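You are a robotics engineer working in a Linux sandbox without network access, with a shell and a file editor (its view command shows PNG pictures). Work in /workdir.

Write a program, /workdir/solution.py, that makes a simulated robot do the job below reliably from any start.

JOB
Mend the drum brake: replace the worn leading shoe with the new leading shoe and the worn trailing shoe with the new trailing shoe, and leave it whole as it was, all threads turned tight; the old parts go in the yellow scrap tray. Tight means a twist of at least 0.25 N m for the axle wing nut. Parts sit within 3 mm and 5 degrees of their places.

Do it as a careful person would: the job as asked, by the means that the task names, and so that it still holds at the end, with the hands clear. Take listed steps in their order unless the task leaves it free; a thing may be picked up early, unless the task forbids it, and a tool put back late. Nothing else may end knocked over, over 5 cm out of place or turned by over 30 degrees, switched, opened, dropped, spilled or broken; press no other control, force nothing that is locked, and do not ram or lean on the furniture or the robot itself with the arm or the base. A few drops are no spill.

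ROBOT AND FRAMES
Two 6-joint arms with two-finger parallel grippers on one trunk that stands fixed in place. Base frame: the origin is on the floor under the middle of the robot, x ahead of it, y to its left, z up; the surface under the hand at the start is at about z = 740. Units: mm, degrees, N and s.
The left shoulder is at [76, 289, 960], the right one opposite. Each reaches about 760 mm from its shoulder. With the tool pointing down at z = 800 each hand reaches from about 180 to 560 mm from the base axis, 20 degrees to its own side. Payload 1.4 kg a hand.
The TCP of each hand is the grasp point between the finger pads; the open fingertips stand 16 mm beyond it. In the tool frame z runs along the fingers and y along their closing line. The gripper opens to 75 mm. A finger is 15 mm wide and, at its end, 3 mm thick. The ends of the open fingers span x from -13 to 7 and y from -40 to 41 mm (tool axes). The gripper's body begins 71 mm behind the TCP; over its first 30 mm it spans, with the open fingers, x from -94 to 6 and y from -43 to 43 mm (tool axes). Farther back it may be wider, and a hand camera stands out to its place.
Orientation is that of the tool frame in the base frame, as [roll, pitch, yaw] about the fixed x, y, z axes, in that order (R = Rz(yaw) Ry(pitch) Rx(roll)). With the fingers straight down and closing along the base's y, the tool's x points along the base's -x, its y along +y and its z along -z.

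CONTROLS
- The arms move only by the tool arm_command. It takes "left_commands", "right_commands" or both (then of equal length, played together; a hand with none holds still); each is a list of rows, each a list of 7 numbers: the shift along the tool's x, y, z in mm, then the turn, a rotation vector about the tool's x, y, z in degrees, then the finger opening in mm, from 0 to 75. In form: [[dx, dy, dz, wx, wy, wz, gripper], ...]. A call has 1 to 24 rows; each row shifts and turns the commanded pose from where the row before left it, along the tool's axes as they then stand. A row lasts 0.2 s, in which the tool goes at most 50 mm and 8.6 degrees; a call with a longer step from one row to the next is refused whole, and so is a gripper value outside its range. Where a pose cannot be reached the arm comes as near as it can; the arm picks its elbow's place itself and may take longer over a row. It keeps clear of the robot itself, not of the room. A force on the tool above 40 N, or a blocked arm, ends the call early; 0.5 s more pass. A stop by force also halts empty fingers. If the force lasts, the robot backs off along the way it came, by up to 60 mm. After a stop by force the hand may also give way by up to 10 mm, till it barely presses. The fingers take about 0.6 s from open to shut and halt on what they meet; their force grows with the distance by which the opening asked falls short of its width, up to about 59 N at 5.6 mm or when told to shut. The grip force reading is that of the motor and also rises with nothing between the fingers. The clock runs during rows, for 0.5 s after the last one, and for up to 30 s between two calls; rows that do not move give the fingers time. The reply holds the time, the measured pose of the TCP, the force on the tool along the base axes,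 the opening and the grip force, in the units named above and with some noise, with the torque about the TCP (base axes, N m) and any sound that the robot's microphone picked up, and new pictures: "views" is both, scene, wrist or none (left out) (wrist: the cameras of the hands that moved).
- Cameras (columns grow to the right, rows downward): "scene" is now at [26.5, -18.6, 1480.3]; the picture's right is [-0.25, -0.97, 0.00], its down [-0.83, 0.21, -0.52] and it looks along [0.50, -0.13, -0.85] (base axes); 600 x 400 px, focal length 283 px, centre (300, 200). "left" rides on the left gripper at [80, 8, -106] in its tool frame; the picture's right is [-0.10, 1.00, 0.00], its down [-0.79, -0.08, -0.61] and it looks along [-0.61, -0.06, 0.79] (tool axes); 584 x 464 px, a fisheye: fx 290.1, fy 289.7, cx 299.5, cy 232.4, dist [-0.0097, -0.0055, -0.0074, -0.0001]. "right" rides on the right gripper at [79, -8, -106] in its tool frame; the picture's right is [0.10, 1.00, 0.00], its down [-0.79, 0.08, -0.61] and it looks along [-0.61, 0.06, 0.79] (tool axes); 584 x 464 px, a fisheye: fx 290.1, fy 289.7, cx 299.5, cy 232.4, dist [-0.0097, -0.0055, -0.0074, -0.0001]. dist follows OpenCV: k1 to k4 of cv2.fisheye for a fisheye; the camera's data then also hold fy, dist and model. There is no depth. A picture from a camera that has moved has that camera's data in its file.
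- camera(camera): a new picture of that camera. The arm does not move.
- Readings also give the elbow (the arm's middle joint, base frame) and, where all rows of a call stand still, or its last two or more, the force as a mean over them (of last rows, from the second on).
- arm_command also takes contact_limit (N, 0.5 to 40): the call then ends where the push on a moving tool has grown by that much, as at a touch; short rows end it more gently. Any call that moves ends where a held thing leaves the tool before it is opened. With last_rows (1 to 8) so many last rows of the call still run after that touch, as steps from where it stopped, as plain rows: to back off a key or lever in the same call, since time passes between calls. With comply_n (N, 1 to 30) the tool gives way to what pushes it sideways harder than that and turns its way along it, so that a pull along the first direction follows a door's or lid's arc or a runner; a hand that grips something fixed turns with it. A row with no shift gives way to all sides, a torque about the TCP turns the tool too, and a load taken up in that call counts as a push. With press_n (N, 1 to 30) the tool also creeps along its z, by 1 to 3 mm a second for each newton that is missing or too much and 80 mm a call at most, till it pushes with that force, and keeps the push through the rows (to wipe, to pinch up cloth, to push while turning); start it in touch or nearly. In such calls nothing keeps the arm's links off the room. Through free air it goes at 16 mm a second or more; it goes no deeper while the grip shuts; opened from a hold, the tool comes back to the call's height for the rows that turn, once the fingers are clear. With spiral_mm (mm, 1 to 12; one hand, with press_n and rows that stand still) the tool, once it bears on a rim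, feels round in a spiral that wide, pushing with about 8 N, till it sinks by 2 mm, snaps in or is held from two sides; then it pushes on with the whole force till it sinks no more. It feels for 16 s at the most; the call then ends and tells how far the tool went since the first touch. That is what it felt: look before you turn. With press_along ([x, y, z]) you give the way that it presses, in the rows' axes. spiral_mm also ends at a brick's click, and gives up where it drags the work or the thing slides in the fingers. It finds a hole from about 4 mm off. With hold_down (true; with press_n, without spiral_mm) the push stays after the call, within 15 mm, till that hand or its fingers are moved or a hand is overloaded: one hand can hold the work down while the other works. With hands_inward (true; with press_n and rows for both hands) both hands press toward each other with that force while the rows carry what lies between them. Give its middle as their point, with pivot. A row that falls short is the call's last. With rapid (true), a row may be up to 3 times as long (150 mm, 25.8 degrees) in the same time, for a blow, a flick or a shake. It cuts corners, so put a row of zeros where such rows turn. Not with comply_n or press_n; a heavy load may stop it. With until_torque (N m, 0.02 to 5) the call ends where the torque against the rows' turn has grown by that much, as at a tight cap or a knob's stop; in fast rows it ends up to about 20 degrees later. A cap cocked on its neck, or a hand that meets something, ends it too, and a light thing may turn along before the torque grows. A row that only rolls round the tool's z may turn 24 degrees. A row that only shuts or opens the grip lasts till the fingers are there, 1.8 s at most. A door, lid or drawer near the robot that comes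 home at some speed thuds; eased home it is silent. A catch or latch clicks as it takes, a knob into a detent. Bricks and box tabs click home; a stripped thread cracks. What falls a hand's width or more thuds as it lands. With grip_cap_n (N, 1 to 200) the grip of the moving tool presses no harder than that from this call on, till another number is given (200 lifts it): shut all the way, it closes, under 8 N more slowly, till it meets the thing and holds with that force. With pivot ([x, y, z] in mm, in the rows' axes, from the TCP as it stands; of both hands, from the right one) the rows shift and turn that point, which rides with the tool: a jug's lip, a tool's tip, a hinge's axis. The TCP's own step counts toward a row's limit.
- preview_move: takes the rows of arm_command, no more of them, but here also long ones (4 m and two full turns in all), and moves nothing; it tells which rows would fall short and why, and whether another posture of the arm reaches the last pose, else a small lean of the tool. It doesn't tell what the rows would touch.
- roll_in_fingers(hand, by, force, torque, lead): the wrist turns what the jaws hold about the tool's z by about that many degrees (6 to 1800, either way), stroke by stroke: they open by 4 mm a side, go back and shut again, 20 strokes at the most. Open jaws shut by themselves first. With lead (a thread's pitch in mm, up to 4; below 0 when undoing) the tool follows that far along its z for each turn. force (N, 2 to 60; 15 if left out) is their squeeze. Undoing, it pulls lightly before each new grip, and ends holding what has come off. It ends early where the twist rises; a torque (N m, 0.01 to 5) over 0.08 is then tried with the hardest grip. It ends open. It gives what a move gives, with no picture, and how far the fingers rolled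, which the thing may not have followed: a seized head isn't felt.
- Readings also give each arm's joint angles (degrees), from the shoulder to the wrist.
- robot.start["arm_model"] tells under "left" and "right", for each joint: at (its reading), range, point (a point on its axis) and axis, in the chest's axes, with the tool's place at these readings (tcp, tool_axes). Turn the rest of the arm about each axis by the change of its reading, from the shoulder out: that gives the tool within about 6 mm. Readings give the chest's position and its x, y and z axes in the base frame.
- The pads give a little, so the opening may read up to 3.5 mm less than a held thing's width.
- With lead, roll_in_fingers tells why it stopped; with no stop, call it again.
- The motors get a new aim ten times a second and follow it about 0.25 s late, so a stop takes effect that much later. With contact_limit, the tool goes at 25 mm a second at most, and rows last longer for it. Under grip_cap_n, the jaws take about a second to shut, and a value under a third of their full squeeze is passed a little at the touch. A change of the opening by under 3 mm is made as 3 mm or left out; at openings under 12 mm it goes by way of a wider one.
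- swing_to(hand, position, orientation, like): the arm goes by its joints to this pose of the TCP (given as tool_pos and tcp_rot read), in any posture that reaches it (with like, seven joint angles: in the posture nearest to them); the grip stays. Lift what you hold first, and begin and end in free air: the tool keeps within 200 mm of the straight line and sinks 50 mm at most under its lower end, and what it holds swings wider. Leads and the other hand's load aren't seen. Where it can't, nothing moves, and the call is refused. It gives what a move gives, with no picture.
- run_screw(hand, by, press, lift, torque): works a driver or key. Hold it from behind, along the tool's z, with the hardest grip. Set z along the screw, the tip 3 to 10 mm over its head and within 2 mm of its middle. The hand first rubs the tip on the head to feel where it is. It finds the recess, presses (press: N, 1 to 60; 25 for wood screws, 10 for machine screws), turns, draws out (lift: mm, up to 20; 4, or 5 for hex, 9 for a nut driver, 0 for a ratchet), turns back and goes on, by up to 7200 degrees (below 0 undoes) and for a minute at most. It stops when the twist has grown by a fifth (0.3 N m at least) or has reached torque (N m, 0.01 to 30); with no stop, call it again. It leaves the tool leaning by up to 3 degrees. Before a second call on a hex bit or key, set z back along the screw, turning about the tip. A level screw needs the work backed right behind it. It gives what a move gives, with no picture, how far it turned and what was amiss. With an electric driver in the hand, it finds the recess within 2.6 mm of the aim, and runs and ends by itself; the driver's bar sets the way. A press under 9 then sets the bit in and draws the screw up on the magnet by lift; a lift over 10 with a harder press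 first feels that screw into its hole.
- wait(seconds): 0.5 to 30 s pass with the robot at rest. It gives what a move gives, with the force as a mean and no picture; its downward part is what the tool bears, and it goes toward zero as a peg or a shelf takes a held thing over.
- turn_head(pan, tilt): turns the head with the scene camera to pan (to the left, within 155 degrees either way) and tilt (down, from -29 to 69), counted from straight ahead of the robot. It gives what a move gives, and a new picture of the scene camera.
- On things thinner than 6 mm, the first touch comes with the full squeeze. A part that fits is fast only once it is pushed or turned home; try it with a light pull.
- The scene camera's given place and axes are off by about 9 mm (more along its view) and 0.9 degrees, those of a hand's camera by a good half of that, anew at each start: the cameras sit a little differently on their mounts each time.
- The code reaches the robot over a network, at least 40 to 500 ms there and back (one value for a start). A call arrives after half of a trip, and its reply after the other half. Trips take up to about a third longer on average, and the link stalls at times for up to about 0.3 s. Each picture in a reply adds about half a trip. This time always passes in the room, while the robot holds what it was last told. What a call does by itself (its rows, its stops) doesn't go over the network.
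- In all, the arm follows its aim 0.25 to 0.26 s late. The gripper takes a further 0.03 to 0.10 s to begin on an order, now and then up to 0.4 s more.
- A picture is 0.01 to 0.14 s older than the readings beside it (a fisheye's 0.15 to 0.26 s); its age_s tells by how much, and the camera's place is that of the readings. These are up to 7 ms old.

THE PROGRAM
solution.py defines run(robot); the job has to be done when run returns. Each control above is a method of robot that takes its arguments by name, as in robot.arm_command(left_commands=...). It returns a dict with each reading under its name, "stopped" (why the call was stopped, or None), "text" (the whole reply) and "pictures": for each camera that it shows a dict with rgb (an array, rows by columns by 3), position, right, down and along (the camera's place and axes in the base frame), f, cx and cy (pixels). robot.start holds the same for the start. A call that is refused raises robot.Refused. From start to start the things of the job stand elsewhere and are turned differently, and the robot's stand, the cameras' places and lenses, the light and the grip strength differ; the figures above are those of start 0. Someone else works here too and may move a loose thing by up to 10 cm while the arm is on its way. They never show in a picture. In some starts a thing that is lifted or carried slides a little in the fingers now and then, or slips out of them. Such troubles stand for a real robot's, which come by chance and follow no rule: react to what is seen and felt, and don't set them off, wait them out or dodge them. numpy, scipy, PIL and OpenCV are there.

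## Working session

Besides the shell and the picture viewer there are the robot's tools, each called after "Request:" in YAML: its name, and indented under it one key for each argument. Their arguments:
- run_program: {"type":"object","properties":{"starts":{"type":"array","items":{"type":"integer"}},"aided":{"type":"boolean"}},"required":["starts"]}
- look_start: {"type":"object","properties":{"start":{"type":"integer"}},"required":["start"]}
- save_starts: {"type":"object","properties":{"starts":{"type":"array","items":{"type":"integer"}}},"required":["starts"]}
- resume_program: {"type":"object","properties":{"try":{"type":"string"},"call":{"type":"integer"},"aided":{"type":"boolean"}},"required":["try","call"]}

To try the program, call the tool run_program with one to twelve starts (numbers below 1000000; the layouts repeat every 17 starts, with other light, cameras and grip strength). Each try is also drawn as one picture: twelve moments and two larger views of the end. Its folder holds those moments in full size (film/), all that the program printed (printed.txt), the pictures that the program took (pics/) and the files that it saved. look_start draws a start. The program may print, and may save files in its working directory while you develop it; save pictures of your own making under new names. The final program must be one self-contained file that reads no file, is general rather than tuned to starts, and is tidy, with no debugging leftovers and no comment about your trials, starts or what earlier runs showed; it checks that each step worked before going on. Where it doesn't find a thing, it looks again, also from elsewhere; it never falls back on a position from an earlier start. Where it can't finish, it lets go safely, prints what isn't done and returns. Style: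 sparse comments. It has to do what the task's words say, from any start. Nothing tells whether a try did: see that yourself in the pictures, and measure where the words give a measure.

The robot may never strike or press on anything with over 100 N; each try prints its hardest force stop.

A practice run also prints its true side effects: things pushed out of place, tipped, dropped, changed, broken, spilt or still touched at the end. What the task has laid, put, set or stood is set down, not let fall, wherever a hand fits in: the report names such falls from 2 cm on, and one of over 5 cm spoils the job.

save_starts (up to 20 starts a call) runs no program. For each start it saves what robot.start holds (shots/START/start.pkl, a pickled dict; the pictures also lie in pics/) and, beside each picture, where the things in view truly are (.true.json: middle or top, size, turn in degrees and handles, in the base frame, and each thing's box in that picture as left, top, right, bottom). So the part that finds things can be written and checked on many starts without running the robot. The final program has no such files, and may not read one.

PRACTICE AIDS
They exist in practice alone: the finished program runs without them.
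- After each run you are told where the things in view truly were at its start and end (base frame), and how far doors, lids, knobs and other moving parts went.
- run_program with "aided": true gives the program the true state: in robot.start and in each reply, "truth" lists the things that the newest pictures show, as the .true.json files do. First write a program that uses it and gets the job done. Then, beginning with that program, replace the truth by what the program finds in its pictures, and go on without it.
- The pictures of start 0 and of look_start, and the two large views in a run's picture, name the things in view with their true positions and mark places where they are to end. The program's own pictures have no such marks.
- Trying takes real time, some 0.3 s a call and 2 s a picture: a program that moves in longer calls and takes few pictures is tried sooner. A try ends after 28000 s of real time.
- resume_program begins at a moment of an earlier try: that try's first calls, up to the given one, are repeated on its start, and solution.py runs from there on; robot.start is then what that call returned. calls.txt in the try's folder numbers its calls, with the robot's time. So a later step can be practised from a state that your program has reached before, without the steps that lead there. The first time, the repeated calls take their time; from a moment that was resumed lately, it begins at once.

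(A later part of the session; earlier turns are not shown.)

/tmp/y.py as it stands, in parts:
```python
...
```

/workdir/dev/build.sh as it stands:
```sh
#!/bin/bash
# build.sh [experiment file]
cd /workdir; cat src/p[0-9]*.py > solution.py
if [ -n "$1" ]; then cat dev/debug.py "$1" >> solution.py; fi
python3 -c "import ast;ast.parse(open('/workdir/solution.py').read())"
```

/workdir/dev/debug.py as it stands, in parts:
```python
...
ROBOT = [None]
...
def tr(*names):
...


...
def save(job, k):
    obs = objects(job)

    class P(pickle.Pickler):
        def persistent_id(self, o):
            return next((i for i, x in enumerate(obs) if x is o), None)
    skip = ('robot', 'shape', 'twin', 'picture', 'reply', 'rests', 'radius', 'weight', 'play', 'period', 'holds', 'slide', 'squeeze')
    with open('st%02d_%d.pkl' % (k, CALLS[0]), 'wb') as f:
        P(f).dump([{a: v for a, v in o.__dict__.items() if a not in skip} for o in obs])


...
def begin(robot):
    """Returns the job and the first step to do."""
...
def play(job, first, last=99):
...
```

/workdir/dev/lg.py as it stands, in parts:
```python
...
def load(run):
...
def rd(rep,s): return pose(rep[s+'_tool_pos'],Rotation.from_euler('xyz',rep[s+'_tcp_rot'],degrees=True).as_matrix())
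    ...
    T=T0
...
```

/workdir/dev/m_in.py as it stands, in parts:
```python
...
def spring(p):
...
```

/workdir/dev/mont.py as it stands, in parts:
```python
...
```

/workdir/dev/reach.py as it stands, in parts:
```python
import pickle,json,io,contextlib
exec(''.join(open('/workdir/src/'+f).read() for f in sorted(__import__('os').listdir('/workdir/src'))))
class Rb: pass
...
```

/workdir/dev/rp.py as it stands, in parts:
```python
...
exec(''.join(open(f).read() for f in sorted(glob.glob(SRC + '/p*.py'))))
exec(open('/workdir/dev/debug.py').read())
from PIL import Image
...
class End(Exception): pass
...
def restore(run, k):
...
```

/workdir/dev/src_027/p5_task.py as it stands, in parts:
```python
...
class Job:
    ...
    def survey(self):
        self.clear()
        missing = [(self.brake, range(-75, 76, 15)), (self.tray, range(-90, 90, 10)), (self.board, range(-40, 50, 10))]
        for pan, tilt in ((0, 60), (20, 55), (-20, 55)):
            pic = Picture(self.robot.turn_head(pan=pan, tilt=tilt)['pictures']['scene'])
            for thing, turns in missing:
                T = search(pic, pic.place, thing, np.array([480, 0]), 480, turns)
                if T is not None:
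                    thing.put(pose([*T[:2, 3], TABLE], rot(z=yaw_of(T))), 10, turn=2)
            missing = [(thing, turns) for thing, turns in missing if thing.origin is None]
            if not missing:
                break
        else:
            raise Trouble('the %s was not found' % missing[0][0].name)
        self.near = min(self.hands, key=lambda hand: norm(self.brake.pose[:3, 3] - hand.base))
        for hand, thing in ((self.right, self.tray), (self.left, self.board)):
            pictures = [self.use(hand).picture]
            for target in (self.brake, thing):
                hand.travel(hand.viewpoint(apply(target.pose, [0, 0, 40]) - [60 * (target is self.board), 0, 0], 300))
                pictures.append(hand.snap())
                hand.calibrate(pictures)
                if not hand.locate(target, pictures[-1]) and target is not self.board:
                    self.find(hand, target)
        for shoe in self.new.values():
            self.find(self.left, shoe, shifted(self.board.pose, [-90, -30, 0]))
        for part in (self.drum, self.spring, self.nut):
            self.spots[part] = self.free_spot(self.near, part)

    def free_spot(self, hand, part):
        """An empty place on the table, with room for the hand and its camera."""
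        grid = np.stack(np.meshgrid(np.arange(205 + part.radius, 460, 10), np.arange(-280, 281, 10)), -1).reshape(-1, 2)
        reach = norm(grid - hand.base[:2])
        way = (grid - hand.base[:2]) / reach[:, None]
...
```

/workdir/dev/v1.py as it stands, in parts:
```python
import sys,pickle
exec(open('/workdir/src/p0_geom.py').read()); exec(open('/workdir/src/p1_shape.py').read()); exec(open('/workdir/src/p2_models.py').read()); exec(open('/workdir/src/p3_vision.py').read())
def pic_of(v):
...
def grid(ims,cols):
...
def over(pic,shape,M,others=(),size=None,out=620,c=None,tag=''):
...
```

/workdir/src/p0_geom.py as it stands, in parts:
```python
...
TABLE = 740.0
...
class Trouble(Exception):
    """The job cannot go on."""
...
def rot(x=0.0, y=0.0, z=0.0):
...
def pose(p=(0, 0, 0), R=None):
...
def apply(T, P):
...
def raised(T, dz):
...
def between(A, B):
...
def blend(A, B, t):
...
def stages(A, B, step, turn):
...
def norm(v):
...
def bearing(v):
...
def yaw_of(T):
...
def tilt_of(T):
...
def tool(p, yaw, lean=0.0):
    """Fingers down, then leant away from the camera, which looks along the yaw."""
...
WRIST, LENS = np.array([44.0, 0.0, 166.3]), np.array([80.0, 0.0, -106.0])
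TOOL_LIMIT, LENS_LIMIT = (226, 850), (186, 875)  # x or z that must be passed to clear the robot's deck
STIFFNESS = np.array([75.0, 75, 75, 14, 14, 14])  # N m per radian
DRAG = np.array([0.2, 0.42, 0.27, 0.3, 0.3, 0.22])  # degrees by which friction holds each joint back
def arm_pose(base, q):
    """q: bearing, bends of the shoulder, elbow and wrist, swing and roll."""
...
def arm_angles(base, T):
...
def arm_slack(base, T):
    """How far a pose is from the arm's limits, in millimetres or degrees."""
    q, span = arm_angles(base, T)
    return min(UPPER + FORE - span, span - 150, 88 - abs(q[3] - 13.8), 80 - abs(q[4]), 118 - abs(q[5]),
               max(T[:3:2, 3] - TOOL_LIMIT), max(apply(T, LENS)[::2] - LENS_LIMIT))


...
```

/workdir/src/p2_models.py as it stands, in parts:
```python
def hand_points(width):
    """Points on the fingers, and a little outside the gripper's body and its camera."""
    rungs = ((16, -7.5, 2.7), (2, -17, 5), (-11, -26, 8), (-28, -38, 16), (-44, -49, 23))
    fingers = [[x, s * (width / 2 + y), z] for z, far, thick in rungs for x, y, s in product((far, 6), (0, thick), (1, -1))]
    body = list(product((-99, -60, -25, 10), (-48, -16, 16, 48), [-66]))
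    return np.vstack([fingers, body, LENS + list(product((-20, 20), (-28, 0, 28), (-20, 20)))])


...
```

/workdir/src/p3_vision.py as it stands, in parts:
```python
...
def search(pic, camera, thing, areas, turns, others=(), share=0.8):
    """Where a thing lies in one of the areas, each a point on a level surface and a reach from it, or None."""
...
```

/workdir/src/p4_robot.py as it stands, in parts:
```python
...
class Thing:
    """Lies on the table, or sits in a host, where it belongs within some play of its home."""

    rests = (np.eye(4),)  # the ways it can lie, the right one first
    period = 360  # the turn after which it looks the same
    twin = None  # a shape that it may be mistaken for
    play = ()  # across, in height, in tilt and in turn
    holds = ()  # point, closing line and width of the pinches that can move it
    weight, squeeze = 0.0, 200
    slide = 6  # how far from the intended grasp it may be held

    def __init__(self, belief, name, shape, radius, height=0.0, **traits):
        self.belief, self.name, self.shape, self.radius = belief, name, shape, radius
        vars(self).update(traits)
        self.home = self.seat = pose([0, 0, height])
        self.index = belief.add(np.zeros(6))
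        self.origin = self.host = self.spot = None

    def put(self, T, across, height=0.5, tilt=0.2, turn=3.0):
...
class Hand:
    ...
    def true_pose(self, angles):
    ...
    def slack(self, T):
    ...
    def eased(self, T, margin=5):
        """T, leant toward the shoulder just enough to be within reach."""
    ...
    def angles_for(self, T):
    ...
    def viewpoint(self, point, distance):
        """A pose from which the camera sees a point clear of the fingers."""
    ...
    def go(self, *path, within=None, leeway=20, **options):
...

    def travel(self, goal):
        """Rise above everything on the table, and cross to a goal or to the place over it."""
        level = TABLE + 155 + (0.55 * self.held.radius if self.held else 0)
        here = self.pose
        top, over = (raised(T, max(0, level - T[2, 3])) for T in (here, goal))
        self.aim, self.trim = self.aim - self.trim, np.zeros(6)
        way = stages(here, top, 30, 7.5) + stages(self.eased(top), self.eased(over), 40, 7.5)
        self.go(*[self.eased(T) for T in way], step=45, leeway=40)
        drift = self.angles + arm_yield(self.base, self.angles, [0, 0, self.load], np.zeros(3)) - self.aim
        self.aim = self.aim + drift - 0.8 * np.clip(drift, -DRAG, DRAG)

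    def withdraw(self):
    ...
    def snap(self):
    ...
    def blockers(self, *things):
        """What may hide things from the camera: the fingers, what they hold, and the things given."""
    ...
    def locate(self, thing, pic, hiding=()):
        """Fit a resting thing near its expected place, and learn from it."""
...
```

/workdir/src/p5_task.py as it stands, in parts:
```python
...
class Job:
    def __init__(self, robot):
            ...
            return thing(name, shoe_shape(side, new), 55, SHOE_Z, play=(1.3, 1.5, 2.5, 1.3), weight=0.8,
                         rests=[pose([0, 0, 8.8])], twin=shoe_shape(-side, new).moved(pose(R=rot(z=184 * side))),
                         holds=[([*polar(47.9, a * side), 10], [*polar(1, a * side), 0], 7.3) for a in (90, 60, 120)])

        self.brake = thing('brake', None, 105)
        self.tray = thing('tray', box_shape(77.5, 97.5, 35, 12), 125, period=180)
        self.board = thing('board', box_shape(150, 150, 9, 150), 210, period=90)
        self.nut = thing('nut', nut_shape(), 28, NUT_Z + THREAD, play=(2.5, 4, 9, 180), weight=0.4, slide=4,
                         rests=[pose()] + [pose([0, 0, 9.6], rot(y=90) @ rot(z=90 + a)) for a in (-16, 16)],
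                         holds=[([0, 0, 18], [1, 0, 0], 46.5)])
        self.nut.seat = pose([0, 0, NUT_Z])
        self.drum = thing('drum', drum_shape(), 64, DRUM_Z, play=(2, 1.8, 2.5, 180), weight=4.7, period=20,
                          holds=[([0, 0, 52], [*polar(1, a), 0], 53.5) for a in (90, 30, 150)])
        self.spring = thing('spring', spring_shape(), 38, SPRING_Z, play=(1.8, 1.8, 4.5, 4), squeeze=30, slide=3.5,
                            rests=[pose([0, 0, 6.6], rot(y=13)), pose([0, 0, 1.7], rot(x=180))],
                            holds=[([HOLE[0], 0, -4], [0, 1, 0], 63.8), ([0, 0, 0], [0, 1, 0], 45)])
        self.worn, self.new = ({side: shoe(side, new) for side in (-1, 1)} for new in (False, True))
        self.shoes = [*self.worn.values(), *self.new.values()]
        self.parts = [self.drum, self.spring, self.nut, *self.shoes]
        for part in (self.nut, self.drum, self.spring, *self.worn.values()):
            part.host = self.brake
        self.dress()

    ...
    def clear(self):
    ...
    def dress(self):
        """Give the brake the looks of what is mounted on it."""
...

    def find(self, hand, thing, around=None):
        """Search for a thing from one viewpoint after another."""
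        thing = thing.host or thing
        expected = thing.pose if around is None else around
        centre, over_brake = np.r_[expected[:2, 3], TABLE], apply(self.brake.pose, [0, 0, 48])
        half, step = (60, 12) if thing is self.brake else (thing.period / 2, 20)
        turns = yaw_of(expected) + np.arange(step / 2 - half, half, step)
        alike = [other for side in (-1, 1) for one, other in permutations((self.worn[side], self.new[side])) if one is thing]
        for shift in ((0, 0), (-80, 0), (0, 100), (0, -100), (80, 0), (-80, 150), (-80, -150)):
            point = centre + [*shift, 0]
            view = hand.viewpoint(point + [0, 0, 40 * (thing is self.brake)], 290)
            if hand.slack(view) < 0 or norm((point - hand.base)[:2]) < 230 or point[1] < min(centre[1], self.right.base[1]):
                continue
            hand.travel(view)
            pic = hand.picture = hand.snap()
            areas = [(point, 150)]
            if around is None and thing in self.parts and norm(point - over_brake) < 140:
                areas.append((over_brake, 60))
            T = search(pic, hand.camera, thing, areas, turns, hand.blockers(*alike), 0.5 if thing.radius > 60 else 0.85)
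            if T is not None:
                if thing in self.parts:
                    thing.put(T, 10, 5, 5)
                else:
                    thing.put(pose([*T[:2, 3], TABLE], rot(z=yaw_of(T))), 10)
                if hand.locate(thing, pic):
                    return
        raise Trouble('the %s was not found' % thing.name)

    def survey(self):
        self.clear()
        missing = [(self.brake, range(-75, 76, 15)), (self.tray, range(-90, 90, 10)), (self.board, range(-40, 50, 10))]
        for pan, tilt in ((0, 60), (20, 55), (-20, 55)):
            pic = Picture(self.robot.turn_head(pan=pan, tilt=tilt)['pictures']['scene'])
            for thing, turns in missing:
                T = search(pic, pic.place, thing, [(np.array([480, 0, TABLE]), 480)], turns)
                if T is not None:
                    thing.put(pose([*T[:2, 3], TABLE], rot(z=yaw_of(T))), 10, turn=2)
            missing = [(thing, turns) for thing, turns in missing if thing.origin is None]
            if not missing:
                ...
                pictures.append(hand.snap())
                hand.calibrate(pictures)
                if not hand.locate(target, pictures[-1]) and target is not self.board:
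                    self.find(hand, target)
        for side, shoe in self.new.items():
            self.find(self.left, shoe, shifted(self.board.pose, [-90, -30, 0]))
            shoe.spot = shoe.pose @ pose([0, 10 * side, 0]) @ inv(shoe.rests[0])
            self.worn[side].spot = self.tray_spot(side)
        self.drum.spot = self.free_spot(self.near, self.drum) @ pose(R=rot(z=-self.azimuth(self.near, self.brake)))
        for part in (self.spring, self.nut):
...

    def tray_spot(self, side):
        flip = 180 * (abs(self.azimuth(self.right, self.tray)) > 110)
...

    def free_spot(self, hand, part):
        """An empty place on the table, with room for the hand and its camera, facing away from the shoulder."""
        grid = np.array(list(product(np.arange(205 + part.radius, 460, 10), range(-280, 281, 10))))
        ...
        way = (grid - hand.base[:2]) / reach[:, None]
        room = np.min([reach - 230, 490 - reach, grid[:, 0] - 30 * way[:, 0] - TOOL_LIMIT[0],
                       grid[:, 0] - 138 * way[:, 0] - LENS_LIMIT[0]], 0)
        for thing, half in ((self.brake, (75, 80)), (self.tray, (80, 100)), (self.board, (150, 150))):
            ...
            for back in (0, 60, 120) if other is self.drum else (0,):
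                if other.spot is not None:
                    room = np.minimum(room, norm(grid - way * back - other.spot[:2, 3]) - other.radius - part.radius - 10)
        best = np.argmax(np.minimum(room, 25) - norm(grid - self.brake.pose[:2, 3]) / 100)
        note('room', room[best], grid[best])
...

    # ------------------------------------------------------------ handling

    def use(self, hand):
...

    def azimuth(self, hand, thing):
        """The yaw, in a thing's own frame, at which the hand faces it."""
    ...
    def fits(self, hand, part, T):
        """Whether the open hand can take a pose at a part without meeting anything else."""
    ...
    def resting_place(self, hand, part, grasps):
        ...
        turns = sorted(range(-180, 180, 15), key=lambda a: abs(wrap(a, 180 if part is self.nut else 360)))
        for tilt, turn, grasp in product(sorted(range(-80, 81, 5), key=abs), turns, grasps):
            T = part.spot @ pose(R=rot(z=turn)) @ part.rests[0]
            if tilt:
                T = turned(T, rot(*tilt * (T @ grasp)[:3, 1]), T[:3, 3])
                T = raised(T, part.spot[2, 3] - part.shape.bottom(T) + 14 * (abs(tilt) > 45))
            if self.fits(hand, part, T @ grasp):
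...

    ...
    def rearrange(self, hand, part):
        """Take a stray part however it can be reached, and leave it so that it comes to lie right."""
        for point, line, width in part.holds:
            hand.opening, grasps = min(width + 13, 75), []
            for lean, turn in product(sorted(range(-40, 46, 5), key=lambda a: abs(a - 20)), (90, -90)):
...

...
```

```bash
cd /workdir; cat > dev/ed.py <<'E'
def sub(path, old, new, n=1):
    s=open(path).read()
    assert s.count(old)==n, (path, old, s.count(old))
    open(path,'w').write(s.replace(old,new))
def cut(path, a, b, new):
    s=open(path).read()
    i=s.index(a); j=s.index(b,i)
    open(path,'w').write(s[:i]+new+s[j:])
G,S,M,V,R,T=['/workdir/src/'+f for f in ('p0_geom.py','p1_shape.py','p2_models.py','p3_vision.py','p4_robot.py','p5_task.py')]
D='/workdir/dev/debug.py'
E
python3 - <<'E'
exec(open('/workdir/dev/ed.py').read())
sub(T,"pose([0, 0, 1.7], rot(x=180))]","pose([0, 0, 1.7], rot(y=180))], topple=80")
sub(R,"    weight, squeeze = 0.0, 200\n","    topple = 30  # the most tilt from which it falls back into its right rest\n    weight, squeeze = 0.0, 200\n")
sub(D,"'slide', 'squeeze')","'slide', 'squeeze', 'topple')")
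cut(T,"    def find(self","    def survey(self)",'''    def find(self, hand, thing, around=None):
        """Search for a thing from one viewpoint after another."""
        thing = thing.host or thing
        expected = thing.pose if around is None else around
        centre, over_brake = np.r_[expected[:2, 3], TABLE], apply(self.brake.pose, [0, 0, 48])
        half, step = (60, 12) if thing is self.brake else (thing.period / 2, 20)
        turns = yaw_of(expected) + np.arange(step / 2 - half, half, step)
        alike = [other for side in (-1, 1) for one, other in permutations((self.worn[side], self.new[side])) if one is thing]

        def seek(areas):
            hand.picture = hand.snap()
            return search(hand.picture, hand.camera, thing, areas, turns, hand.blockers(*alike), 0.5 if thing.radius > 60 else 0.85)

        for shift in ((0, 0), (-80, 0), (0, 100), (0, -100), (80, 0), (-80, 150), (-80, -150)):
            point = centre + [*shift, 0]
            view = hand.viewpoint(point + [0, 0, 40 * (thing is self.brake)], 290)
            if hand.slack(view) < 0 or norm((point - hand.base)[:2]) < 230 or point[1] < min(centre[1], self.right.base[1]):
                continue
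            hand.travel(view)
            by_brake = around is None and thing in self.parts and norm(point - over_brake) < 140
            T = seek([(point, 150)] + [(over_brake, 60)] * int(by_brake))
            if T is not None and len(thing.rests) > 1:
                close = hand.viewpoint(T[:3, 3], 190)
                if self.fits(hand, thing, raised(close, -10)):
                    hand.travel(close)
                    hand.go(close, step=15)
                    T = seek([(T[:3, 3] - [0, 0, 5], 15)])
            if T is None:
                continue
            if thing in self.parts:
                thing.put(T, 10, 5, 5)
            else:
                thing.put(pose([*T[:2, 3], TABLE], rot(z=yaw_of(T))), 10)
            if hand.locate(thing, hand.picture):
                return
        raise Trouble('the %s was not found' % thing.name)

''')
cut(T,"        self.drum.spot = self.free_spot","    def tray_spot",'''        for part in (self.drum, self.spring, self.nut):
            part.spot = next(self.free_spots(self.near, part), None)
            if part.spot is None:
                raise Trouble('there is no room for the ' + part.name)
        self.drum.spot = self.drum.spot @ pose(R=rot(z=-self.azimuth(self.near, self.brake)))

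''')
sub(T,'''    def free_spot(self, hand, part):
        """An empty place on the table, with room for the hand and its camera, facing away from the shoulder."""''','''    def free_spots(self, hand, part):
        """Empty places on the table that face away from the shoulder, the best first."""''')
sub(T,"if other.spot is not None:","if other is not part and other.spot is not None:")
cut(T,"        best = np.argmax(np.minimum(room","    # ------------------------------------------------------------ handling",'''        order = np.argsort(norm(grid - self.brake.pose[:2, 3]) / 100 - np.minimum(room, 25))
        return (pose([*grid[i], TABLE], rot(z=bearing(way[i]))) for i in order if room[i] > 0)

    def roomy_spot(self, hand, part):
        """A place at which the hand can lean far enough both ways to turn a part over."""
        extremes = [tool([0, 0, z], yaw, lean) for lean, z in ((68, 57), (-37, 19)) for yaw in (-10, 10)]
        spots = (spot @ pose(R=rot(z=turn)) for spot, turn in product(self.free_spots(hand, part), (0, 30, -30, 60, -60)))
        return next((spot for spot in spots if all(self.fits(hand, part, spot @ T) for T in extremes)), part.spot)

''')
sub(T,'''        for tilt, turn, grasp in product(sorted(range(-80, 81, 5), key=abs), turns, grasps):
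            T = part.spot @ pose(R=rot(z=turn)) @ part.rests[0]
''','''        ways = [(part.rests[0], tilt) for tilt in sorted(range(-part.topple, part.topple + 1, 5), key=abs)]
        for (rest, tilt), turn, grasp in product(ways + [(rest, 0) for rest in part.rests[1:]], turns, grasps):
            T = part.spot @ pose(R=rot(z=turn)) @ rest
''')
sub(T,'''        for point, line, width in part.holds:
            hand.opening, grasps''','''        if tilt_of(part.pose) > 60:
            part.spot = self.roomy_spot(hand, part)
        for point, line, width in part.holds:
            hand.opening, grasps''')
E
cat >> /tmp/y.py <<'E'
E
cat > /tmp/z.py <<'E'
exec(open('/workdir/dev/rp.py').read())
import time
for run in ['026_start1','026_start4','027_start102','027_start104','027_start105','027_start107','027_start109','027_start111']:
    job=restore(run,3); hand=job.near; hand.opening=75
    for part in (job.spring,job.nut):
        t=time.time(); S=job.roomy_spot(hand,part)
        print(run,hand.side,part.name,'NONE' if S is part.spot else S[:2,3],round(yaw_of(S)),'drum',job.drum.pose[:2,3],'%.0fs'%(time.time()-t))
E
python3 /tmp/z.py
```

```text
026_start1 left spring NONE -29 drum [358.8   9.5] 0s
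026_start1 left nut NONE -63 drum [358.8   9.5] 0s
026_start4 right spring NONE 15 drum [329.6 -79.3] 0s
026_start4 right nut NONE 61 drum [329.6 -79.3] 0s
027_start102 right spring NONE 25 drum [320.4 -29.7] 0s
027_start102 right nut NONE 6 drum [320.4 -29.7] 0s
027_start104 left spring NONE -60 drum [348.6  69.4] 0s
027_start104 left nut NONE -22 drum [348.6  69.4] 0s
027_start105 right spring NONE 63 drum [319.  -78.5] 0s
027_start105 right nut NONE 23 drum [319.  -78.5] 0s
027_start107 left spring NONE -24 drum [308.3  49.9] 0s
027_start107 left nut NONE -65 drum [308.3  49.9] 0s
027_start109 right spring NONE 23 drum [348.2 -39.9] 0s
027_start109 right nut NONE 61 drum [348.2 -39.9] 0s
027_start111 left spring NONE -35 drum [349.6 -30.9] 0s
027_start111 left nut NONE -18 drum [349.6 -30.9] 0s
```

```bash
cd /workdir; cat > /tmp/z.py <<'E'
exec(open('/workdir/dev/rp.py').read())
for run in ['027_start109','027_start107']:
    job=restore(run,3); hand=job.near; hand.opening=75; part=job.spring
    print(run,hand.side,len(list(job.free_spots(hand,part))))
    ys=range(300,-400,-25)
    tests={'-37':(-37,19),'+68':(68,57),'+42':(42,19),'-58':(-58,57)}
    for x in range(450,230,-25):
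        row=''
        for name,(lean,z) in tests.items():
            for y in ys:
                az=bearing(np.array([x,y])-hand.base[:2])
                n=sum(job.fits(hand,part,tool([x,y,TABLE+z],az+h,lean)) for h in range(-120,121,30))
                row+=str(n) if n else '.'
            row+=' | '
        print(x,row)
E
python3 /tmp/z.py
```

```text
027_start109 right 74
450 ..........111......1..1.21.. | ............................ | ..........135342325322323322 | .......11111...1111332243333 | 
425 ...........2........21122312 | ............................ | ...........32222445412334443 | ......121111....221143233334 | 
400 ....1111........11.1.1212221 | ............................ | ........112121.2245422225323 | .....121.1111.1.212124433344 | 
375 ....111112......1.213111.111 | ............................ | ..1122224412....126554333334 | .....1211111..21211224443344 | 
350 ...2222132......122475445444 | ............................ | .33355554522....136655666666 | ....122111111332232333444443 | 
325 ...22221321......12568896988 | ............................ | 133555545433....136544444444 | ...12221112234..232336664666 | 
300 ..22221322111....14567778766 | ............................ | 1334434221122...233344444444 | ...122221222221.444566666666 | 
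275 ..2222342213211..46689999999 | ............................ | 22333342212111..123331122212 | ...1222212222234455566666666 | 
250 ..21224421233334566799999999 | ............................ | 223334431.11223322211....... | ..12222232222334566668899988 | 
027_start107 left 44
450 ....13........1211.......... | ............................ | .....5423422453412.231...... | 44323322111..111111......... | 
425 ...1322......2121........... | ............................ | ....235422224544422121...... | 44433322211..1111111........ | 
400 ...1242......2422111........ | ............................ | ...21455432354452322131..... | 444332222211.11111111....... | 
375 ...4321111...23412221....... | ............................ | 112445552322233553544331.... | 4444222221111111.21.1....... | 
350 999755431.....23322122...... | ............................ | 666665533...225544555332.... | 44442222221.1211122111...... | 
325 99987542......23322222...... | ............................ | 44445563....1234465555331... | 66663222332..121122211...... | 
300 99986641......223322222..... | ............................ | 44433352.....234444444331... | 666644331.3112231222111..... | 
275 9997654......122234.222..... | ............................ | 33323331....22222243332121.. | 66664455..1412222222211..... | 
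250 99997641....23323442222..... | ............................ | ..11122....121121244333221.. | 988855555222222232222111.... | 
```

```bash
cd /workdir; python3 - <<'E'
exec(open('/workdir/dev/ed.py').read())
sub(T,"pose([0, 0, 1.7], rot(y=180))], topple=80","pose([0, 0, 1.7], rot(x=180))], topple=80")
sub(T,"rot(y=90) @ rot(z=90 + a)","rot(y=-90) @ rot(z=90 + a)")
sub(M,"(-48, -16, 16, 48), [-66]))","(-48, -16, 16, 48), (-66, -105, -150, -195)))")
sub(T,"+ 14 * (abs(tilt) > 45))","+ 22 * (abs(tilt) > 45))")
cut(T,"        extremes = [tool(","    # ------------------------------------------------------------ handling",'''        def allows(spot, z, lean, yaws):
            return [self.fits(hand, part, spot @ tool([0, 0, z], yaw, lean)) for yaw in yaws]

        for spot, turn in product(self.free_spots(hand, part), (0, 30, -30, 60, -60)):
            spot = spot @ pose(R=rot(z=turn))
            if all(allows(spot, 19, 42, (-10, 10))) and any(allows(spot, 60, -63, range(-120, 121, 30))):
                return spot
        return part.spot

''')
E
cat > /tmp/z.py <<'E'
exec(open('/workdir/dev/rp.py').read())
import time
for run in ['026_start1','026_start4','027_start102','027_start104','027_start105','027_start107','027_start109','027_start111']:
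    job=restore(run,3); hand=job.near; hand.opening=75
    job.spring.host=None; job.dress()
    for part in (job.spring,):
        t=time.time(); S=job.roomy_spot(hand,part)
        print(run,hand.side,part.name,'NONE' if S is part.spot else S[:2,3],round(yaw_of(S)),'drum',job.drum.pose[:2,3],'%.0fs'%(time.time()-t))
        part.put(S@part.rests[1],1)
        def take(*a): raise End()
        job.take=take
        t=time.time()
        try: job.rearrange(hand,part)
        except End: pass
        print('plan %.0fs'%(time.time()-t))
E
python3 /tmp/z.py
```

```text
026_start1 left spring [333. 150.] -29 drum [358.8   9.5] 0s
    place -70 -45 62.0 106.21 @196
    stray 15 [314.6 160.1 755.7  36.2 141.1 -11.4] 35.0 -28.79 @196
plan 1s
026_start4 right spring [ 353. -220.] 15 drum [329.6 -79.3] 0s
    place -70 -45 62.0 150.3 @199
    stray 13 [ 332.7 -225.6  755.7  -19.3  143.9    6.1] 35.0 15.3 @199
plan 1s
027_start102 right spring [ 363. -160.] 25 drum [320.4 -29.7] 0s
    place -65 -45 62.0 159.78 @199
    stray 16 [ 343.4 -169.1  755.1  -30.2  137.3   11. ] 40.0 24.78 @199
plan 1s
027_start104 left spring [283. -90.] -60 drum [348.6  69.4] 0s
    place -60 60 62.0 179.77 @201
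    stray 12 [272.  -70.8 754.6  69.4 119.7 -28.8] 45.0 -60.23 @201
plan 1s
027_start105 right spring [273. 110.] 63 drum [319.  -78.5] 0s
    place -60 -60 62.0 -177.46 @194
    stray 11 [262.8  90.3 754.6 -72.  118.5  29.8] 45.0 62.54 @194
plan 1s
027_start107 left spring [333. 180.] -24 drum [308.3  49.9] 0s
    place -70 -45 62.0 111.26 @195
    stray 15 [313.7 188.5 755.7  29.9 142.4  -9.4] 35.0 -23.74 @195
plan 1s
027_start109 right spring [ 343. -180.] 23 drum [348.2 -39.9] 0s
    place -70 -45 62.0 158.0 @201
    stray 15 [ 323.6 -188.2  755.7  -29.   142.5    9.1] 35.0 23.0 @201
plan 1s
027_start111 left spring [323. 110.] -36 drum [349.6 -30.9] 0s
    place -65 45 62.0 -170.87 @252
    stray 15 [305.5 122.7 755.1  43.5 134.3 -15.8] 40.0 -35.87 @252
plan 1s
```

```bash
cd /workdir; python3 - <<'E'
exec(open('/workdir/dev/ed.py').read())
sub(T,"topple=80","topple=65")
cut(R,"    def travel(self, goal):","        drift = self.angles",'''    def travel(self, goal):
        """Rise above everything on the table, and cross to a goal or to the place over it."""
        level, here = TABLE + 139 + (0.55 * self.held.radius if self.held else 0), self.pose
        top, over = (raised(T, max(0, level - apply(T, hand_points(0))[:, 2].min())) for T in (here, goal))
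        ends = self.eased(top), self.eased(over)
        line = stages(*ends, 40, 7.5)
        joints = np.linspace(*map(self.angles_for, ends), len(line) + 1)[1:]
        way = stages(here, top, 30, 7.5) + [pose(T[:3, 3], self.true_pose(q)[:3, :3]) for T, q in zip(line, joints)]
        self.aim, self.trim = self.aim - self.trim, np.zeros(6)
        self.go(*[self.eased(T) for T in way], step=45, leeway=40)
''')
E
cat > dev/t2.py <<'E'


def run(robot):
    job, first = begin(robot)
    job.find(job.use(job.near), job.spring)
    play(job, first, first + 1)
    tr('')
E
bash dev/build.sh dev/t2.py; echo /workdir/runs/027_start109/st08_383.pkl > dev/resume.txt
```

```text
(no output)
```

Request:
resume_program:
  try: "027_start109"
  call: 383
  aided: true

```text
start 109: the program ran to its end; ended at 990 s after 171 calls; force stops 0; side effects: none; picture: runs/028_start109/film.png
truly, at the start (base frame, mm): brake back plate middle [512.0, -91.0, 798.0], turned -103.0 degrees; new leading shoe middle [482.0, 114.0, 758.0], turned -89.0 degrees; new trailing shoe middle [480.0, 196.0, 758.0], turned 91.0 degrees; brake drum middle [512.0, -91.0, 807.0], turned -103.0 degrees; axle wing nut middle [512.0, -91.0, 849.0], turned -103.0 degrees; tray top [487.0, -315.0, 744.0], turned -91.0 degrees; yellow scrap tray middle [487.0, -315.0, 757.0], turned -91.0 degrees; brake parts board middle [550.0, 211.0, 749.0], turned -89.0 degrees
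truly, at the end (base frame, mm): brake back plate middle [512.0, -91.0, 798.0], turned -103.0 degrees; new leading shoe middle [505.0, -117.0, 785.0], turned -103.0 degrees; new trailing shoe middle [517.0, -66.0, 785.0], turned 77.0 degrees; red horseshoe spring middle [272.0, -158.0, 742.0], turned -132.0 degrees; brake drum middle [341.0, -45.0, 770.0], turned -86.0 degrees; axle wing nut middle [278.0, 93.0, 752.0], turned 61.0 degrees; worn leading shoe middle [483.0, -357.0, 753.0], turned -90.0 degrees; worn trailing shoe middle [486.0, -277.0, 753.0], turned 90.0 degrees; tray top [487.0, -315.0, 744.0], turned -91.0 degrees; yellow scrap tray middle [487.0, -315.0, 757.0], turned -91.0 degrees; brake parts board middle [550.0, 211.0, 749.0], turned -89.0 degrees
roached as far as the arm can': "row 1 (row 1: the arm would meet the robot's body; short by 25.0 mm and 1.0 degrees)"}
  !! call 543 arm_command {'right hand out of reach, approached as far as the arm can': "row 1 (row 1: the arm would meet the robot's body; short by 25.0 mm and 1.0 degrees)"}
    MISHAP the right hand is held up @543
FAILED 8 refit the spring Trouble(Mishap('the right hand is held up')) @543
    place -60 -45 61.3 157.83 @543
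  !! call 545 arm_command {'right hand out of reach, approached as far as the arm can': "row 6 (row 6: the arm would meet the robot's body; short by 9.0 mm and 0.0 degrees)"}
  !! call 546 arm_command {'right hand out of reach, approached as far as the arm can': "row 1 (row 1: the arm would meet the robot's body; short by 25.0 mm and 0.0 degrees)"}
  !! call 547 arm_command {'right hand out of reach, approached as far as the arm can': "row 1 (row 1: the arm would meet the robot's body; short by 25.0 mm and 0.0 degrees)"}
  !! call 548 arm_command {'right hand out of reach, approached as far as the arm can': "row 1 (row 1: the arm would meet the robot's body; short by 25.0 mm and 0.0 degrees)"}
  !! call 549 arm_command {'right hand out of reach, approached as far as the arm can': "row 1 (row 1: the arm would meet the robot's body; short by 24.0 mm and 0.0 degrees)"}
  !! call 550 arm_command {'right hand out of reach, approached as far as the arm can': "row 1 (row 1: the arm would meet the robot's body; short by 21.0 mm and 0.0 degrees)"}
  !! call 551 arm_command {'right hand out of reach, approached as far as the arm can': "row 1 (row 1: the arm would meet the robot's body; short by 24.0 mm and 0.0 degrees)"}
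    truth brake back plate [512.0, -91.0, 798.0] yaw -103.0 tilt 0 [740.0, 856.0]
    truth new leading shoe [505.0, -117.0, 785.0] yaw -103.0 tilt 0 [776.0, 794.0]
    truth new trailing shoe [517.0, -66.0, 785.0] yaw 77.0 tilt 180 [776.0, 794.0]
    truth red horseshoe spring [272.0, -158.0, 742.0] yaw -132.0 tilt 12 [732.0, 752.0]
    truth brake drum [341.0, -45.0, 770.0] yaw -86.0 tilt 0 [740.0, 800.0]
    truth axle wing nut [278.0, 93.0, 752.0] yaw 61.0 tilt 0 [740.0, 764.0]
    truth worn leading shoe [483.0, -357.0, 753.0] yaw -90.0 tilt 0 [744.0, 762.0]
    truth worn trailing shoe [486.0, -277.0, 753.0] yaw 90.0 tilt 180 [744.0, 762.0]
    truth yellow scrap tray [487.0, -315.0, 757.0] yaw -91.0 tilt 0 [740.0, 775.0]
    truth brake parts board [550.0, 211.0, 749.0] yaw -89.0 tilt 0 [740.0, 759.0]
```

```bash
cd /workdir; head -70 runs/028_start109/printed.txt | cut -c1-230
```

```text
    search spring [ 341.8 -195.5  742.3   32.6 -176.8   -0.7] 8s @388
    search spring [ 342.9 -195.7  740.9  -31.7  177.    -0.3] 7s @392
   1 r see spring sup 0.99 sh 1.00 d [ 0.   0.  -0.1  0.3  0.   0.1] at [ 342.8 -195.7    1. ] [-31.6 177.   -0.7] @392
STEP 8 refit the spring @392 t 761
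    lean 20 @392
    place 0 -60 4.88 142.99 @392
    stray 12 [ 355.8 -190.9  755.9  -30.8  172.3    1.3] 5.0 20.26 @392
   2 r see spring sup 0.99 sh 1.00 d [ 0.3 -0.6 -0.4  0.1 -0.1  0. ] at [ 342.7 -195.6    1.1] [-31.6 176.8  -0.6] @395
   3 r see spring sup 0.97 sh 1.00 d [-0.1  1.4  0.  -0.2  0.1 -0.1] at [ 342.6 -195.3    1.1] [-31.7 176.9   0.1] @398
   4 r held spring sup 0.93 sh 0.88 d [ 0.7  0.2  1.   0.   0.1 -0.1] at [ 342.3 -195.2   27.9] [-31.9 177.    0.2] @406
    width 64.2 @406
    place 0 -60 5.08 143.01 @406
   5 r held spring sup 0.83 sh 0.88 d [-0.2 -0.   0.2 -0.5 -0.1  0. ] at [ 342.3 -180.4   22.4] [170.  -56.6  -0.4] @411
   6 r see spring sup 0.92 sh 1.00 d [-0.4  1.   0.5 -0.  -0.3 -0.3] at [ 342.6 -180.3    1.6] [-170.8   56.6    0.3] @417
    MISHAP the spring does not lie right @417
    lean 20 @418
    place -60 -45 61.78 157.99 @418
    stray 25 [ 324.8 -167.   755.5   42.9  129.3  -17.8] 45.0 -36.68 @418
   7 r see spring sup 0.99 sh 1.00 d [ 2.8 -1.2 -1.9  0.2  0.8 -0.2] at [ 342.7 -180.2    1.6] [170.9 -56.4  -0.1] @423
   8 r see spring sup 0.92 sh 1.00 d [-0.4 -0.2  1.  -0.  -0.  -0.1] at [ 342.7 -180.3    1.6] [-170.9   56.4    0.2] @426
   9 r held spring sup 0.61 sh 0.90 d [-0.7 -0.4 -0.1  0.1 -1.1 -4.6] at [ 342.2 -180.7   28.4] [-171.8   51.8    2. ] @433
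    width 64.2 @433
    place -60 -45 60.42 160.93 @433
  !! call 437 arm_command {'right hand out of reach, approached as far as the arm can': "row 6 (row 6: the arm would meet the robot's body; short by 12.0 mm and 0.0 degrees)"}
  !! call 438 arm_command {'right hand out of reach, approached as far as the arm can': "row 1 (row 1: the arm would meet the robot's body; short by 24.0 mm and 1.0 degrees)"}
  !! call 439 arm_command {'right hand out of reach, approached as far as the arm can': "row 1 (row 1: the arm would meet the robot's body; short by 24.0 mm and 0.0 degrees)"}
  !! call 440 arm_command {'right hand out of reach, approached as far as the arm can': "row 1 (row 1: the arm would meet the robot's body; short by 24.0 mm and 0.0 degrees)"}
  !! call 441 arm_command {'right hand out of reach, approached as far as the arm can': "row 1 (row 1: the arm would meet the robot's body; short by 26.0 mm and 0.0 degrees)"}
  !! call 442 arm_command {'right hand out of reach, approached as far as the arm can': "row 1 (row 1: the arm would meet the robot's body; short by 22.0 mm and 0.0 degrees)"}
  !! call 443 arm_command {'right hand out of reach, approached as far as the arm can': "row 1 (row 1: the arm would meet the robot's body; short by 23.0 mm and 0.0 degrees)"}
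    MISHAP the right hand is held up @443
   10 r held spring sup 0.90 sh 0.89 d [ 0.9  0.3 -0.   0.2  0.9  2.5] at [ 341.6 -180.1   90.7] [ 12.7  73.  -16.3] @445
    lean 20 @445
    slide [   1.2    0.1    9.6 -151.1    0.9   97.5] @445
    place -60 -45 61.32 158.58 @445
  !! call 447 arm_command {'right hand out of reach, approached as far as the arm can': "row 6 (row 6: the arm would meet the robot's body; short by 10.0 mm and 0.0 degrees)"}
  !! call 448 arm_command {'right hand out of reach, approached as far as the arm can': "row 1 (row 1: the arm would meet the robot's body; short by 25.0 mm and 1.0 degrees)"}
  !! call 449 arm_command {'right hand out of reach, approached as far as the arm can': "row 1 (row 1: the arm would meet the robot's body; short by 27.0 mm and 1.0 degrees)"}
  !! call 450 arm_command {'right hand out of reach, approached as far as the arm can': "row 1 (row 1: the arm would meet the robot's body; short by 26.0 mm and 1.0 degrees)"}
  !! call 451 arm_command {'right hand out of reach, approached as far as the arm can': "row 1 (row 1: the arm would meet the robot's body; short by 25.0 mm and 1.0 degrees)"}
  !! call 452 arm_command {'right hand out of reach, approached as far as the arm can': "row 1 (row 1: the arm would meet the robot's body; short by 26.0 mm and 1.0 degrees)"}
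  !! call 453 arm_command {'right hand out of reach, approached as far as the arm can': "row 1 (row 1: the arm would meet the robot's body; short by 25.0 mm and 1.0 degrees)"}
    MISHAP the right hand is held up @453
   11 r held spring sup 0.90 sh 0.89 d [ 0.1  0.1 -0.  -0.1 -0.   0.6] at [ 342.8 -177.6   92. ] [ 13.4  72.  -18.1] @455
    lean 20 @455
    slide [  1.3   0.1   9.6 151.2  -0.1 -97.6] @455
    place -60 -45 61.28 158.0 @455
  !! call 457 arm_command {'right hand out of reach, approached as far as the arm can': "row 6 (row 6: the arm would meet the robot's body; short by 9.0 mm and 0.0 degrees)"}
  !! call 458 arm_command {'right hand out of reach, approached as far as the arm can': "row 1 (row 1: the arm would meet the robot's body; short by 24.0 mm and 0.0 degrees)"}
  !! call 459 arm_command {'right hand out of reach, approached as far as the arm can': "row 1 (row 1: the arm would meet the robot's body; short by 24.0 mm and 0.0 degrees)"}
  !! call 460 arm_command {'right hand out of reach, approached as far as the arm can': "row 1 (row 1: the arm would meet the robot's body; short by 23.0 mm and 0.0 degrees)"}
  !! call 461 arm_command {'right hand out of reach, approached as far as the arm can': "row 1 (row 1: the arm would meet the robot's body; short by 26.0 mm and 0.0 degrees)"}
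  !! call 462 arm_command {'right hand out of reach, approached as far as the arm can': "row 1 (row 1: the arm would meet the robot's body; short by 25.0 mm and 0.0 degrees)"}
  !! call 463 arm_command {'right hand out of reach, approached as far as the arm can': "row 1 (row 1: the arm would meet the robot's body; short by 23.0 mm and 0.0 degrees)"}
    MISHAP the right hand is held up @463
   12 r held spring sup 0.91 sh 0.89 d [-0.   0.   0.   0.   0.   0.3] at [ 342.3 -181.    90.8] [ 14.4  72.  -18.8] @465
    lean 20 @465
    slide [  1.3   0.1   9.6 151.1   0.4 -97.6] @465
    place -60 -45 61.3 157.74 @465
  !! call 467 arm_command {'right hand out of reach, approached as far as the arm can': "row 6 (row 6: the arm would meet the robot's body; short by 10.0 mm and 0.0 degrees)"}
  !! call 468 arm_command {'right hand out of reach, approached as far as the arm can': "row 1 (row 1: the arm would meet the robot's body; short by 25.0 mm and 1.0 degrees)"}
  !! call 469 arm_command {'right hand out of reach, approached as far as the arm can': "row 1 (row 1: the arm would meet the robot's body; short by 23.0 mm and 0.0 degrees)"}
  !! call 470 arm_command {'right hand out of reach, approached as far as the arm can': "row 1 (row 1: the arm would meet the robot's body; short by 24.0 mm and 0.0 degrees)"}
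  !! call 471 arm_command {'right hand out of reach, approached as far as the arm can': "row 1 (row 1: the arm would meet the robot's body; short by 24.0 mm and 0.0 degrees)"}
  !! call 472 arm_command {'right hand out of reach, approached as far as the arm can': "row 1 (row 1: the arm would meet the robot's body; short by 23.0 mm and 0.0 degrees)"}
  !! call 473 arm_command {'right hand out of reach, approached as far as the arm can': "row 1 (row 1: the arm would meet the robot's body; short by 25.0 mm and 0.0 degrees)"}
    MISHAP the right hand is held up @473
   13 r held spring sup 0.91 sh 0.89 d [ 0.   0.   0.  -0.   0.   0.2] at [ 342.6 -181.6   91.4] [ 14.2  72.1 -18.8] @475
    lean 20 @475
    slide [  1.3   0.1   9.6 151.1   0.6 -97.5] @475
```

```bash
cd /workdir; cat > /tmp/z.py <<'E'
exec(open('/workdir/dev/lg.py').read())
L=load('028_start109')
print(sorted(L)[:3])
for c in (436,437,438,443):
    rep=L[c][3]; T=rd(rep,'right'); base=np.array([60,-300,960.])
    print(c,T[:3,3],'z',T[:3,2].round(2)*100,'x',T[:3,0].round(2)*100,'wrist',apply(T,-WRIST),'lens',apply(T,LENS),'body',apply(T,[-94,0,-71]),'elbow',rep['right_elbow'],rep['right_joint angles'],arm_angles(base,T))
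print(L[437][3]['text'])
E
python3 /tmp/z.py; tail -n 30 runs/028_start109/printed.txt | head -n 5 | cut -c1-200; ls runs/028_start109/film; python3 dev/mont.py /tmp/a.png 2 1.2 0 $(ls runs/028_start109/film/* | tail -n 4)
```

```text
[384, 385, 386]
436 [ 323.5 -173.9  953.1] z [ 82. -28. -49.] x [ 47. -15.  87.] wrist [ 166.  -120.3  997. ] lens [ 274.  -155.8 1075. ] body [ 220.8 -139.8  906.4] elbow [52.1, -313.0, 1222.0] [59.4, -7.6, 0.0, 149.3, 18.9, 148.4, -113.2] (array([ 59.5,  -7.7, 135.5,  32.7,  58.4, 113.2]), np.float64(195.75227240615976))
437 [ 321.6 -173.5  848.8] z [ 82. -28. -49.] x [ 47. -16.  87.] wrist [ 164.1 -119.9  892.7] lens [ 271.9 -156.2  970.7] body [ 219.1 -138.9  802.1] elbow [118.1, -199.0, 1206.0] [60.0, 21.5, 0.0, 156.8, -17.2, 148.6, -112.0] (array([ 60. ,  21.4, 143. ,  -3.2,  58.5, 112. ]), np.float64(164.13611877205054))
438 [ 321.5 -174.1  847.5] z [ 82. -28. -49.] x [ 47. -15.  87.] wrist [ 164.  -120.5  891.4] lens [ 271.9 -156.5  969.4] body [ 219.  -139.7  800.8] elbow [118.8, -197.0, 1205.1] [59.9, 22.0, 0.0, 156.9, -17.7, 148.6, -112.2] (array([ 59.9,  21.8, 143.2,  -3.8,  58.5, 112.2]), np.float64(163.52173019582335))
443 [ 321.4 -174.1  847.4] z [ 82. -28. -49.] x [ 47. -15.  87.] wrist [ 163.9 -120.5  891.3] lens [ 271.8 -156.5  969.3] body [ 218.9 -139.7  800.7] elbow [118.8, -197.0, 1205.1] [59.9, 22.0, 0.0, 156.9, -17.7, 148.6, -112.2] (array([ 59.9,  21.8, 143.2,  -3.8,  58.5, 112.2]), np.float64(163.51609477881533))
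t: 859.9
left_tool_pos: [331.9, 285.6, 998.8]
left_tcp_rot: [-178.3, -1.4, -177.8]
left_force: [-0.5, 0.7, -0.1]
left_moment: [0.04, 0.0, 0.02]
left_gripper_width: 21.1
left_grip_force: 0.0
left_joint angles: [1.4, 10.9, 0.0, 88.6, 81.8, 88.2, 3.6]
left_elbow: [130.1, 298.2, 1219.1]
right_tool_pos: [321.6, -173.5, 848.8]
right_tcp_rot: [179.6, -60.4, -18.4]
right_force: [-1.0, 0.2, 1.3]
right_moment: [-0.05, 0.03, 0.03]
right_gripper_width: 64.2
right_grip_force: 29.7
right_joint angles: [60.0, 21.5, 0.0, 156.8, -17.2, 148.6, -112.0]
right_elbow: [118.1, -199.0, 1206.0]
right hand out of reach, approached as far as the arm can: row 6 (row 6: the arm would meet the robot's body; short by 12.0 mm and 0.0 degrees)
right joints allow a turn about the tool's z of: [120.0, 0.0]
chest position: [0.0, -0.1, 959.9]
chest axes: [[1.0, 0.0, 0.0], [0.0, 1.0, 0.0], [0.0, 0.0, 1.0]]
head pan, tilt: [-0.1, 59.9]
    lean 20 @535
    slide [  1.3   0.1   9.6 151.2   0.2 -97.6] @535
    place -60 -45 61.3 157.83 @535
  !! call 537 arm_command {'right hand out of reach, approached as far as the arm can': "row 6 (row 6: the arm would meet the robot's body; short by 7.0 mm and 0.0 degrees)"}
  !! call 538 arm_command {'right hand out of reach, approached as far as the arm can': "row 1 (row 1: the arm would meet the robot's body; short by 26.0 mm and 1.0 degrees)"}
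00_0s.png
01_54s.png
02_87s.png
03_128s.png
04_183s.png
05_232s.png
06_324s.png
07_405s.png
08_562s.png
09_777s.png
10_863s.png
11_990s.png
```

View /tmp/a.png

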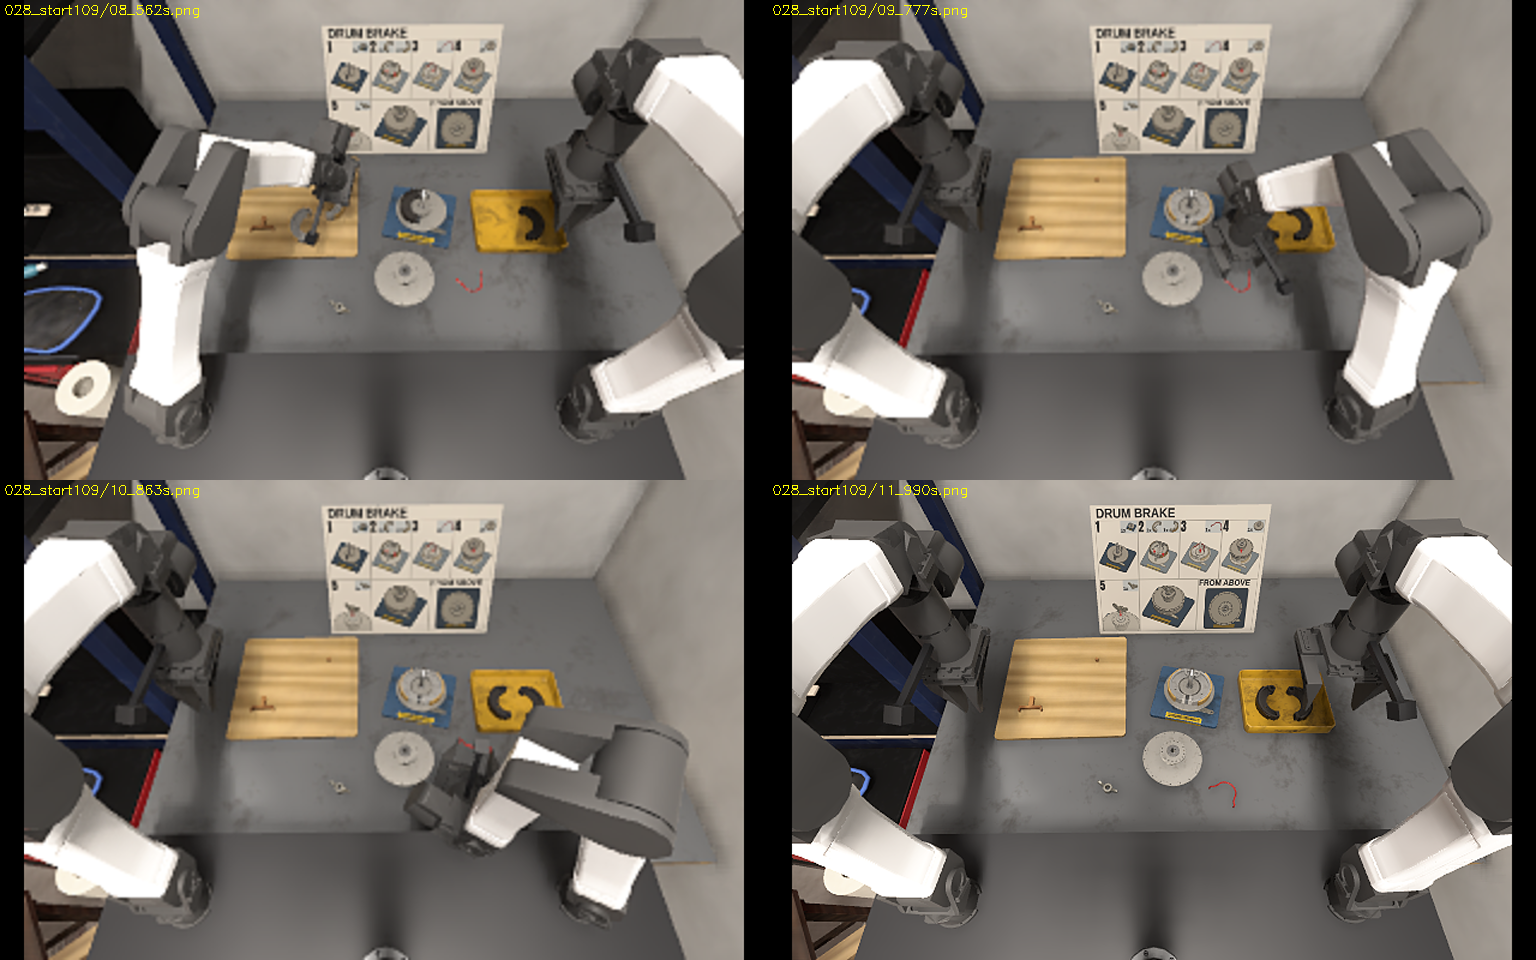

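```bash
cd /workdir; python3 - <<'E'
exec(open('/workdir/dev/ed.py').read())
sub(G,"TOOL_LIMIT, LENS_LIMIT = (226, 850), (186, 875)  # x or z that must be passed to clear the robot's deck\n",
"""GUARDED = np.array([[0, 0, 0], LENS, [-44, 0, -100], -WRIST])
DECK = np.array([[226, 850], [186, 875], [230, 905], [225, 905]])  # x or z that each must pass to clear the robot
""")
sub(G,"max(T[:3:2, 3] - TOOL_LIMIT), max(apply(T, LENS)[::2] - LENS_LIMIT))","*(apply(T, GUARDED)[:, ::2] - DECK).max(1))")
sub(T,"TOOL_LIMIT[0]","DECK[0, 0]")
sub(T,"LENS_LIMIT[0]","DECK[1, 0]")
E
cat > dev/t3.py <<'E'


def run(robot):
    job, first = begin(robot)
    job.clear()
    rng = np.random.default_rng(0)
    for hand in job.hands:
        n = 0
        while n < 110:
            lean = rng.choice([rng.uniform(-68, -50), rng.uniform(50, 70), rng.uniform(-40, 45)])
            T = tool([rng.uniform(240, 430), hand.sign * rng.uniform(-130, 300), 800 if abs(lean) > 46 else 757], rng.uniform(-180, 180), lean)
            if not 3 < hand.slack(T) < 20:
                continue
            n += 1
            top = raised(T, 130)
            line = [blend(hand.pose, top, t) for t in np.linspace(0, 1, 17)[1:]]
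            joints = np.linspace(hand.angles, hand.angles_for(top), 17)[1:]
            poses = [arm_pose(hand.base, hand.aim)] + [pose(A[:3, 3], arm_pose(hand.base, q)[:3, :3]) for A, q in zip(line, joints)] + stages(top, T, 20, 5)
            rows = [[*map(float, between(A, B)), 70.0] for A, B in zip(poses, poses[1:])]
            r = ROBOT[0]._r.preview_move(**{hand.side + '_commands': rows})
            if n == 1:
                print(r)
            if 'short' in r['text'] and 'row' in r['text']:
                print(hand.side, 'lean %.0f' % lean, apply(T, GUARDED)[:, ::2].ravel().round(), T[1, 3].round(), arm_angles(hand.base, T), 'top slack %.0f' % hand.slack(top), r['text'][:260].replace('\n', ' | '))
E
bash dev/build.sh dev/t3.py
```

```text
(no output)
```

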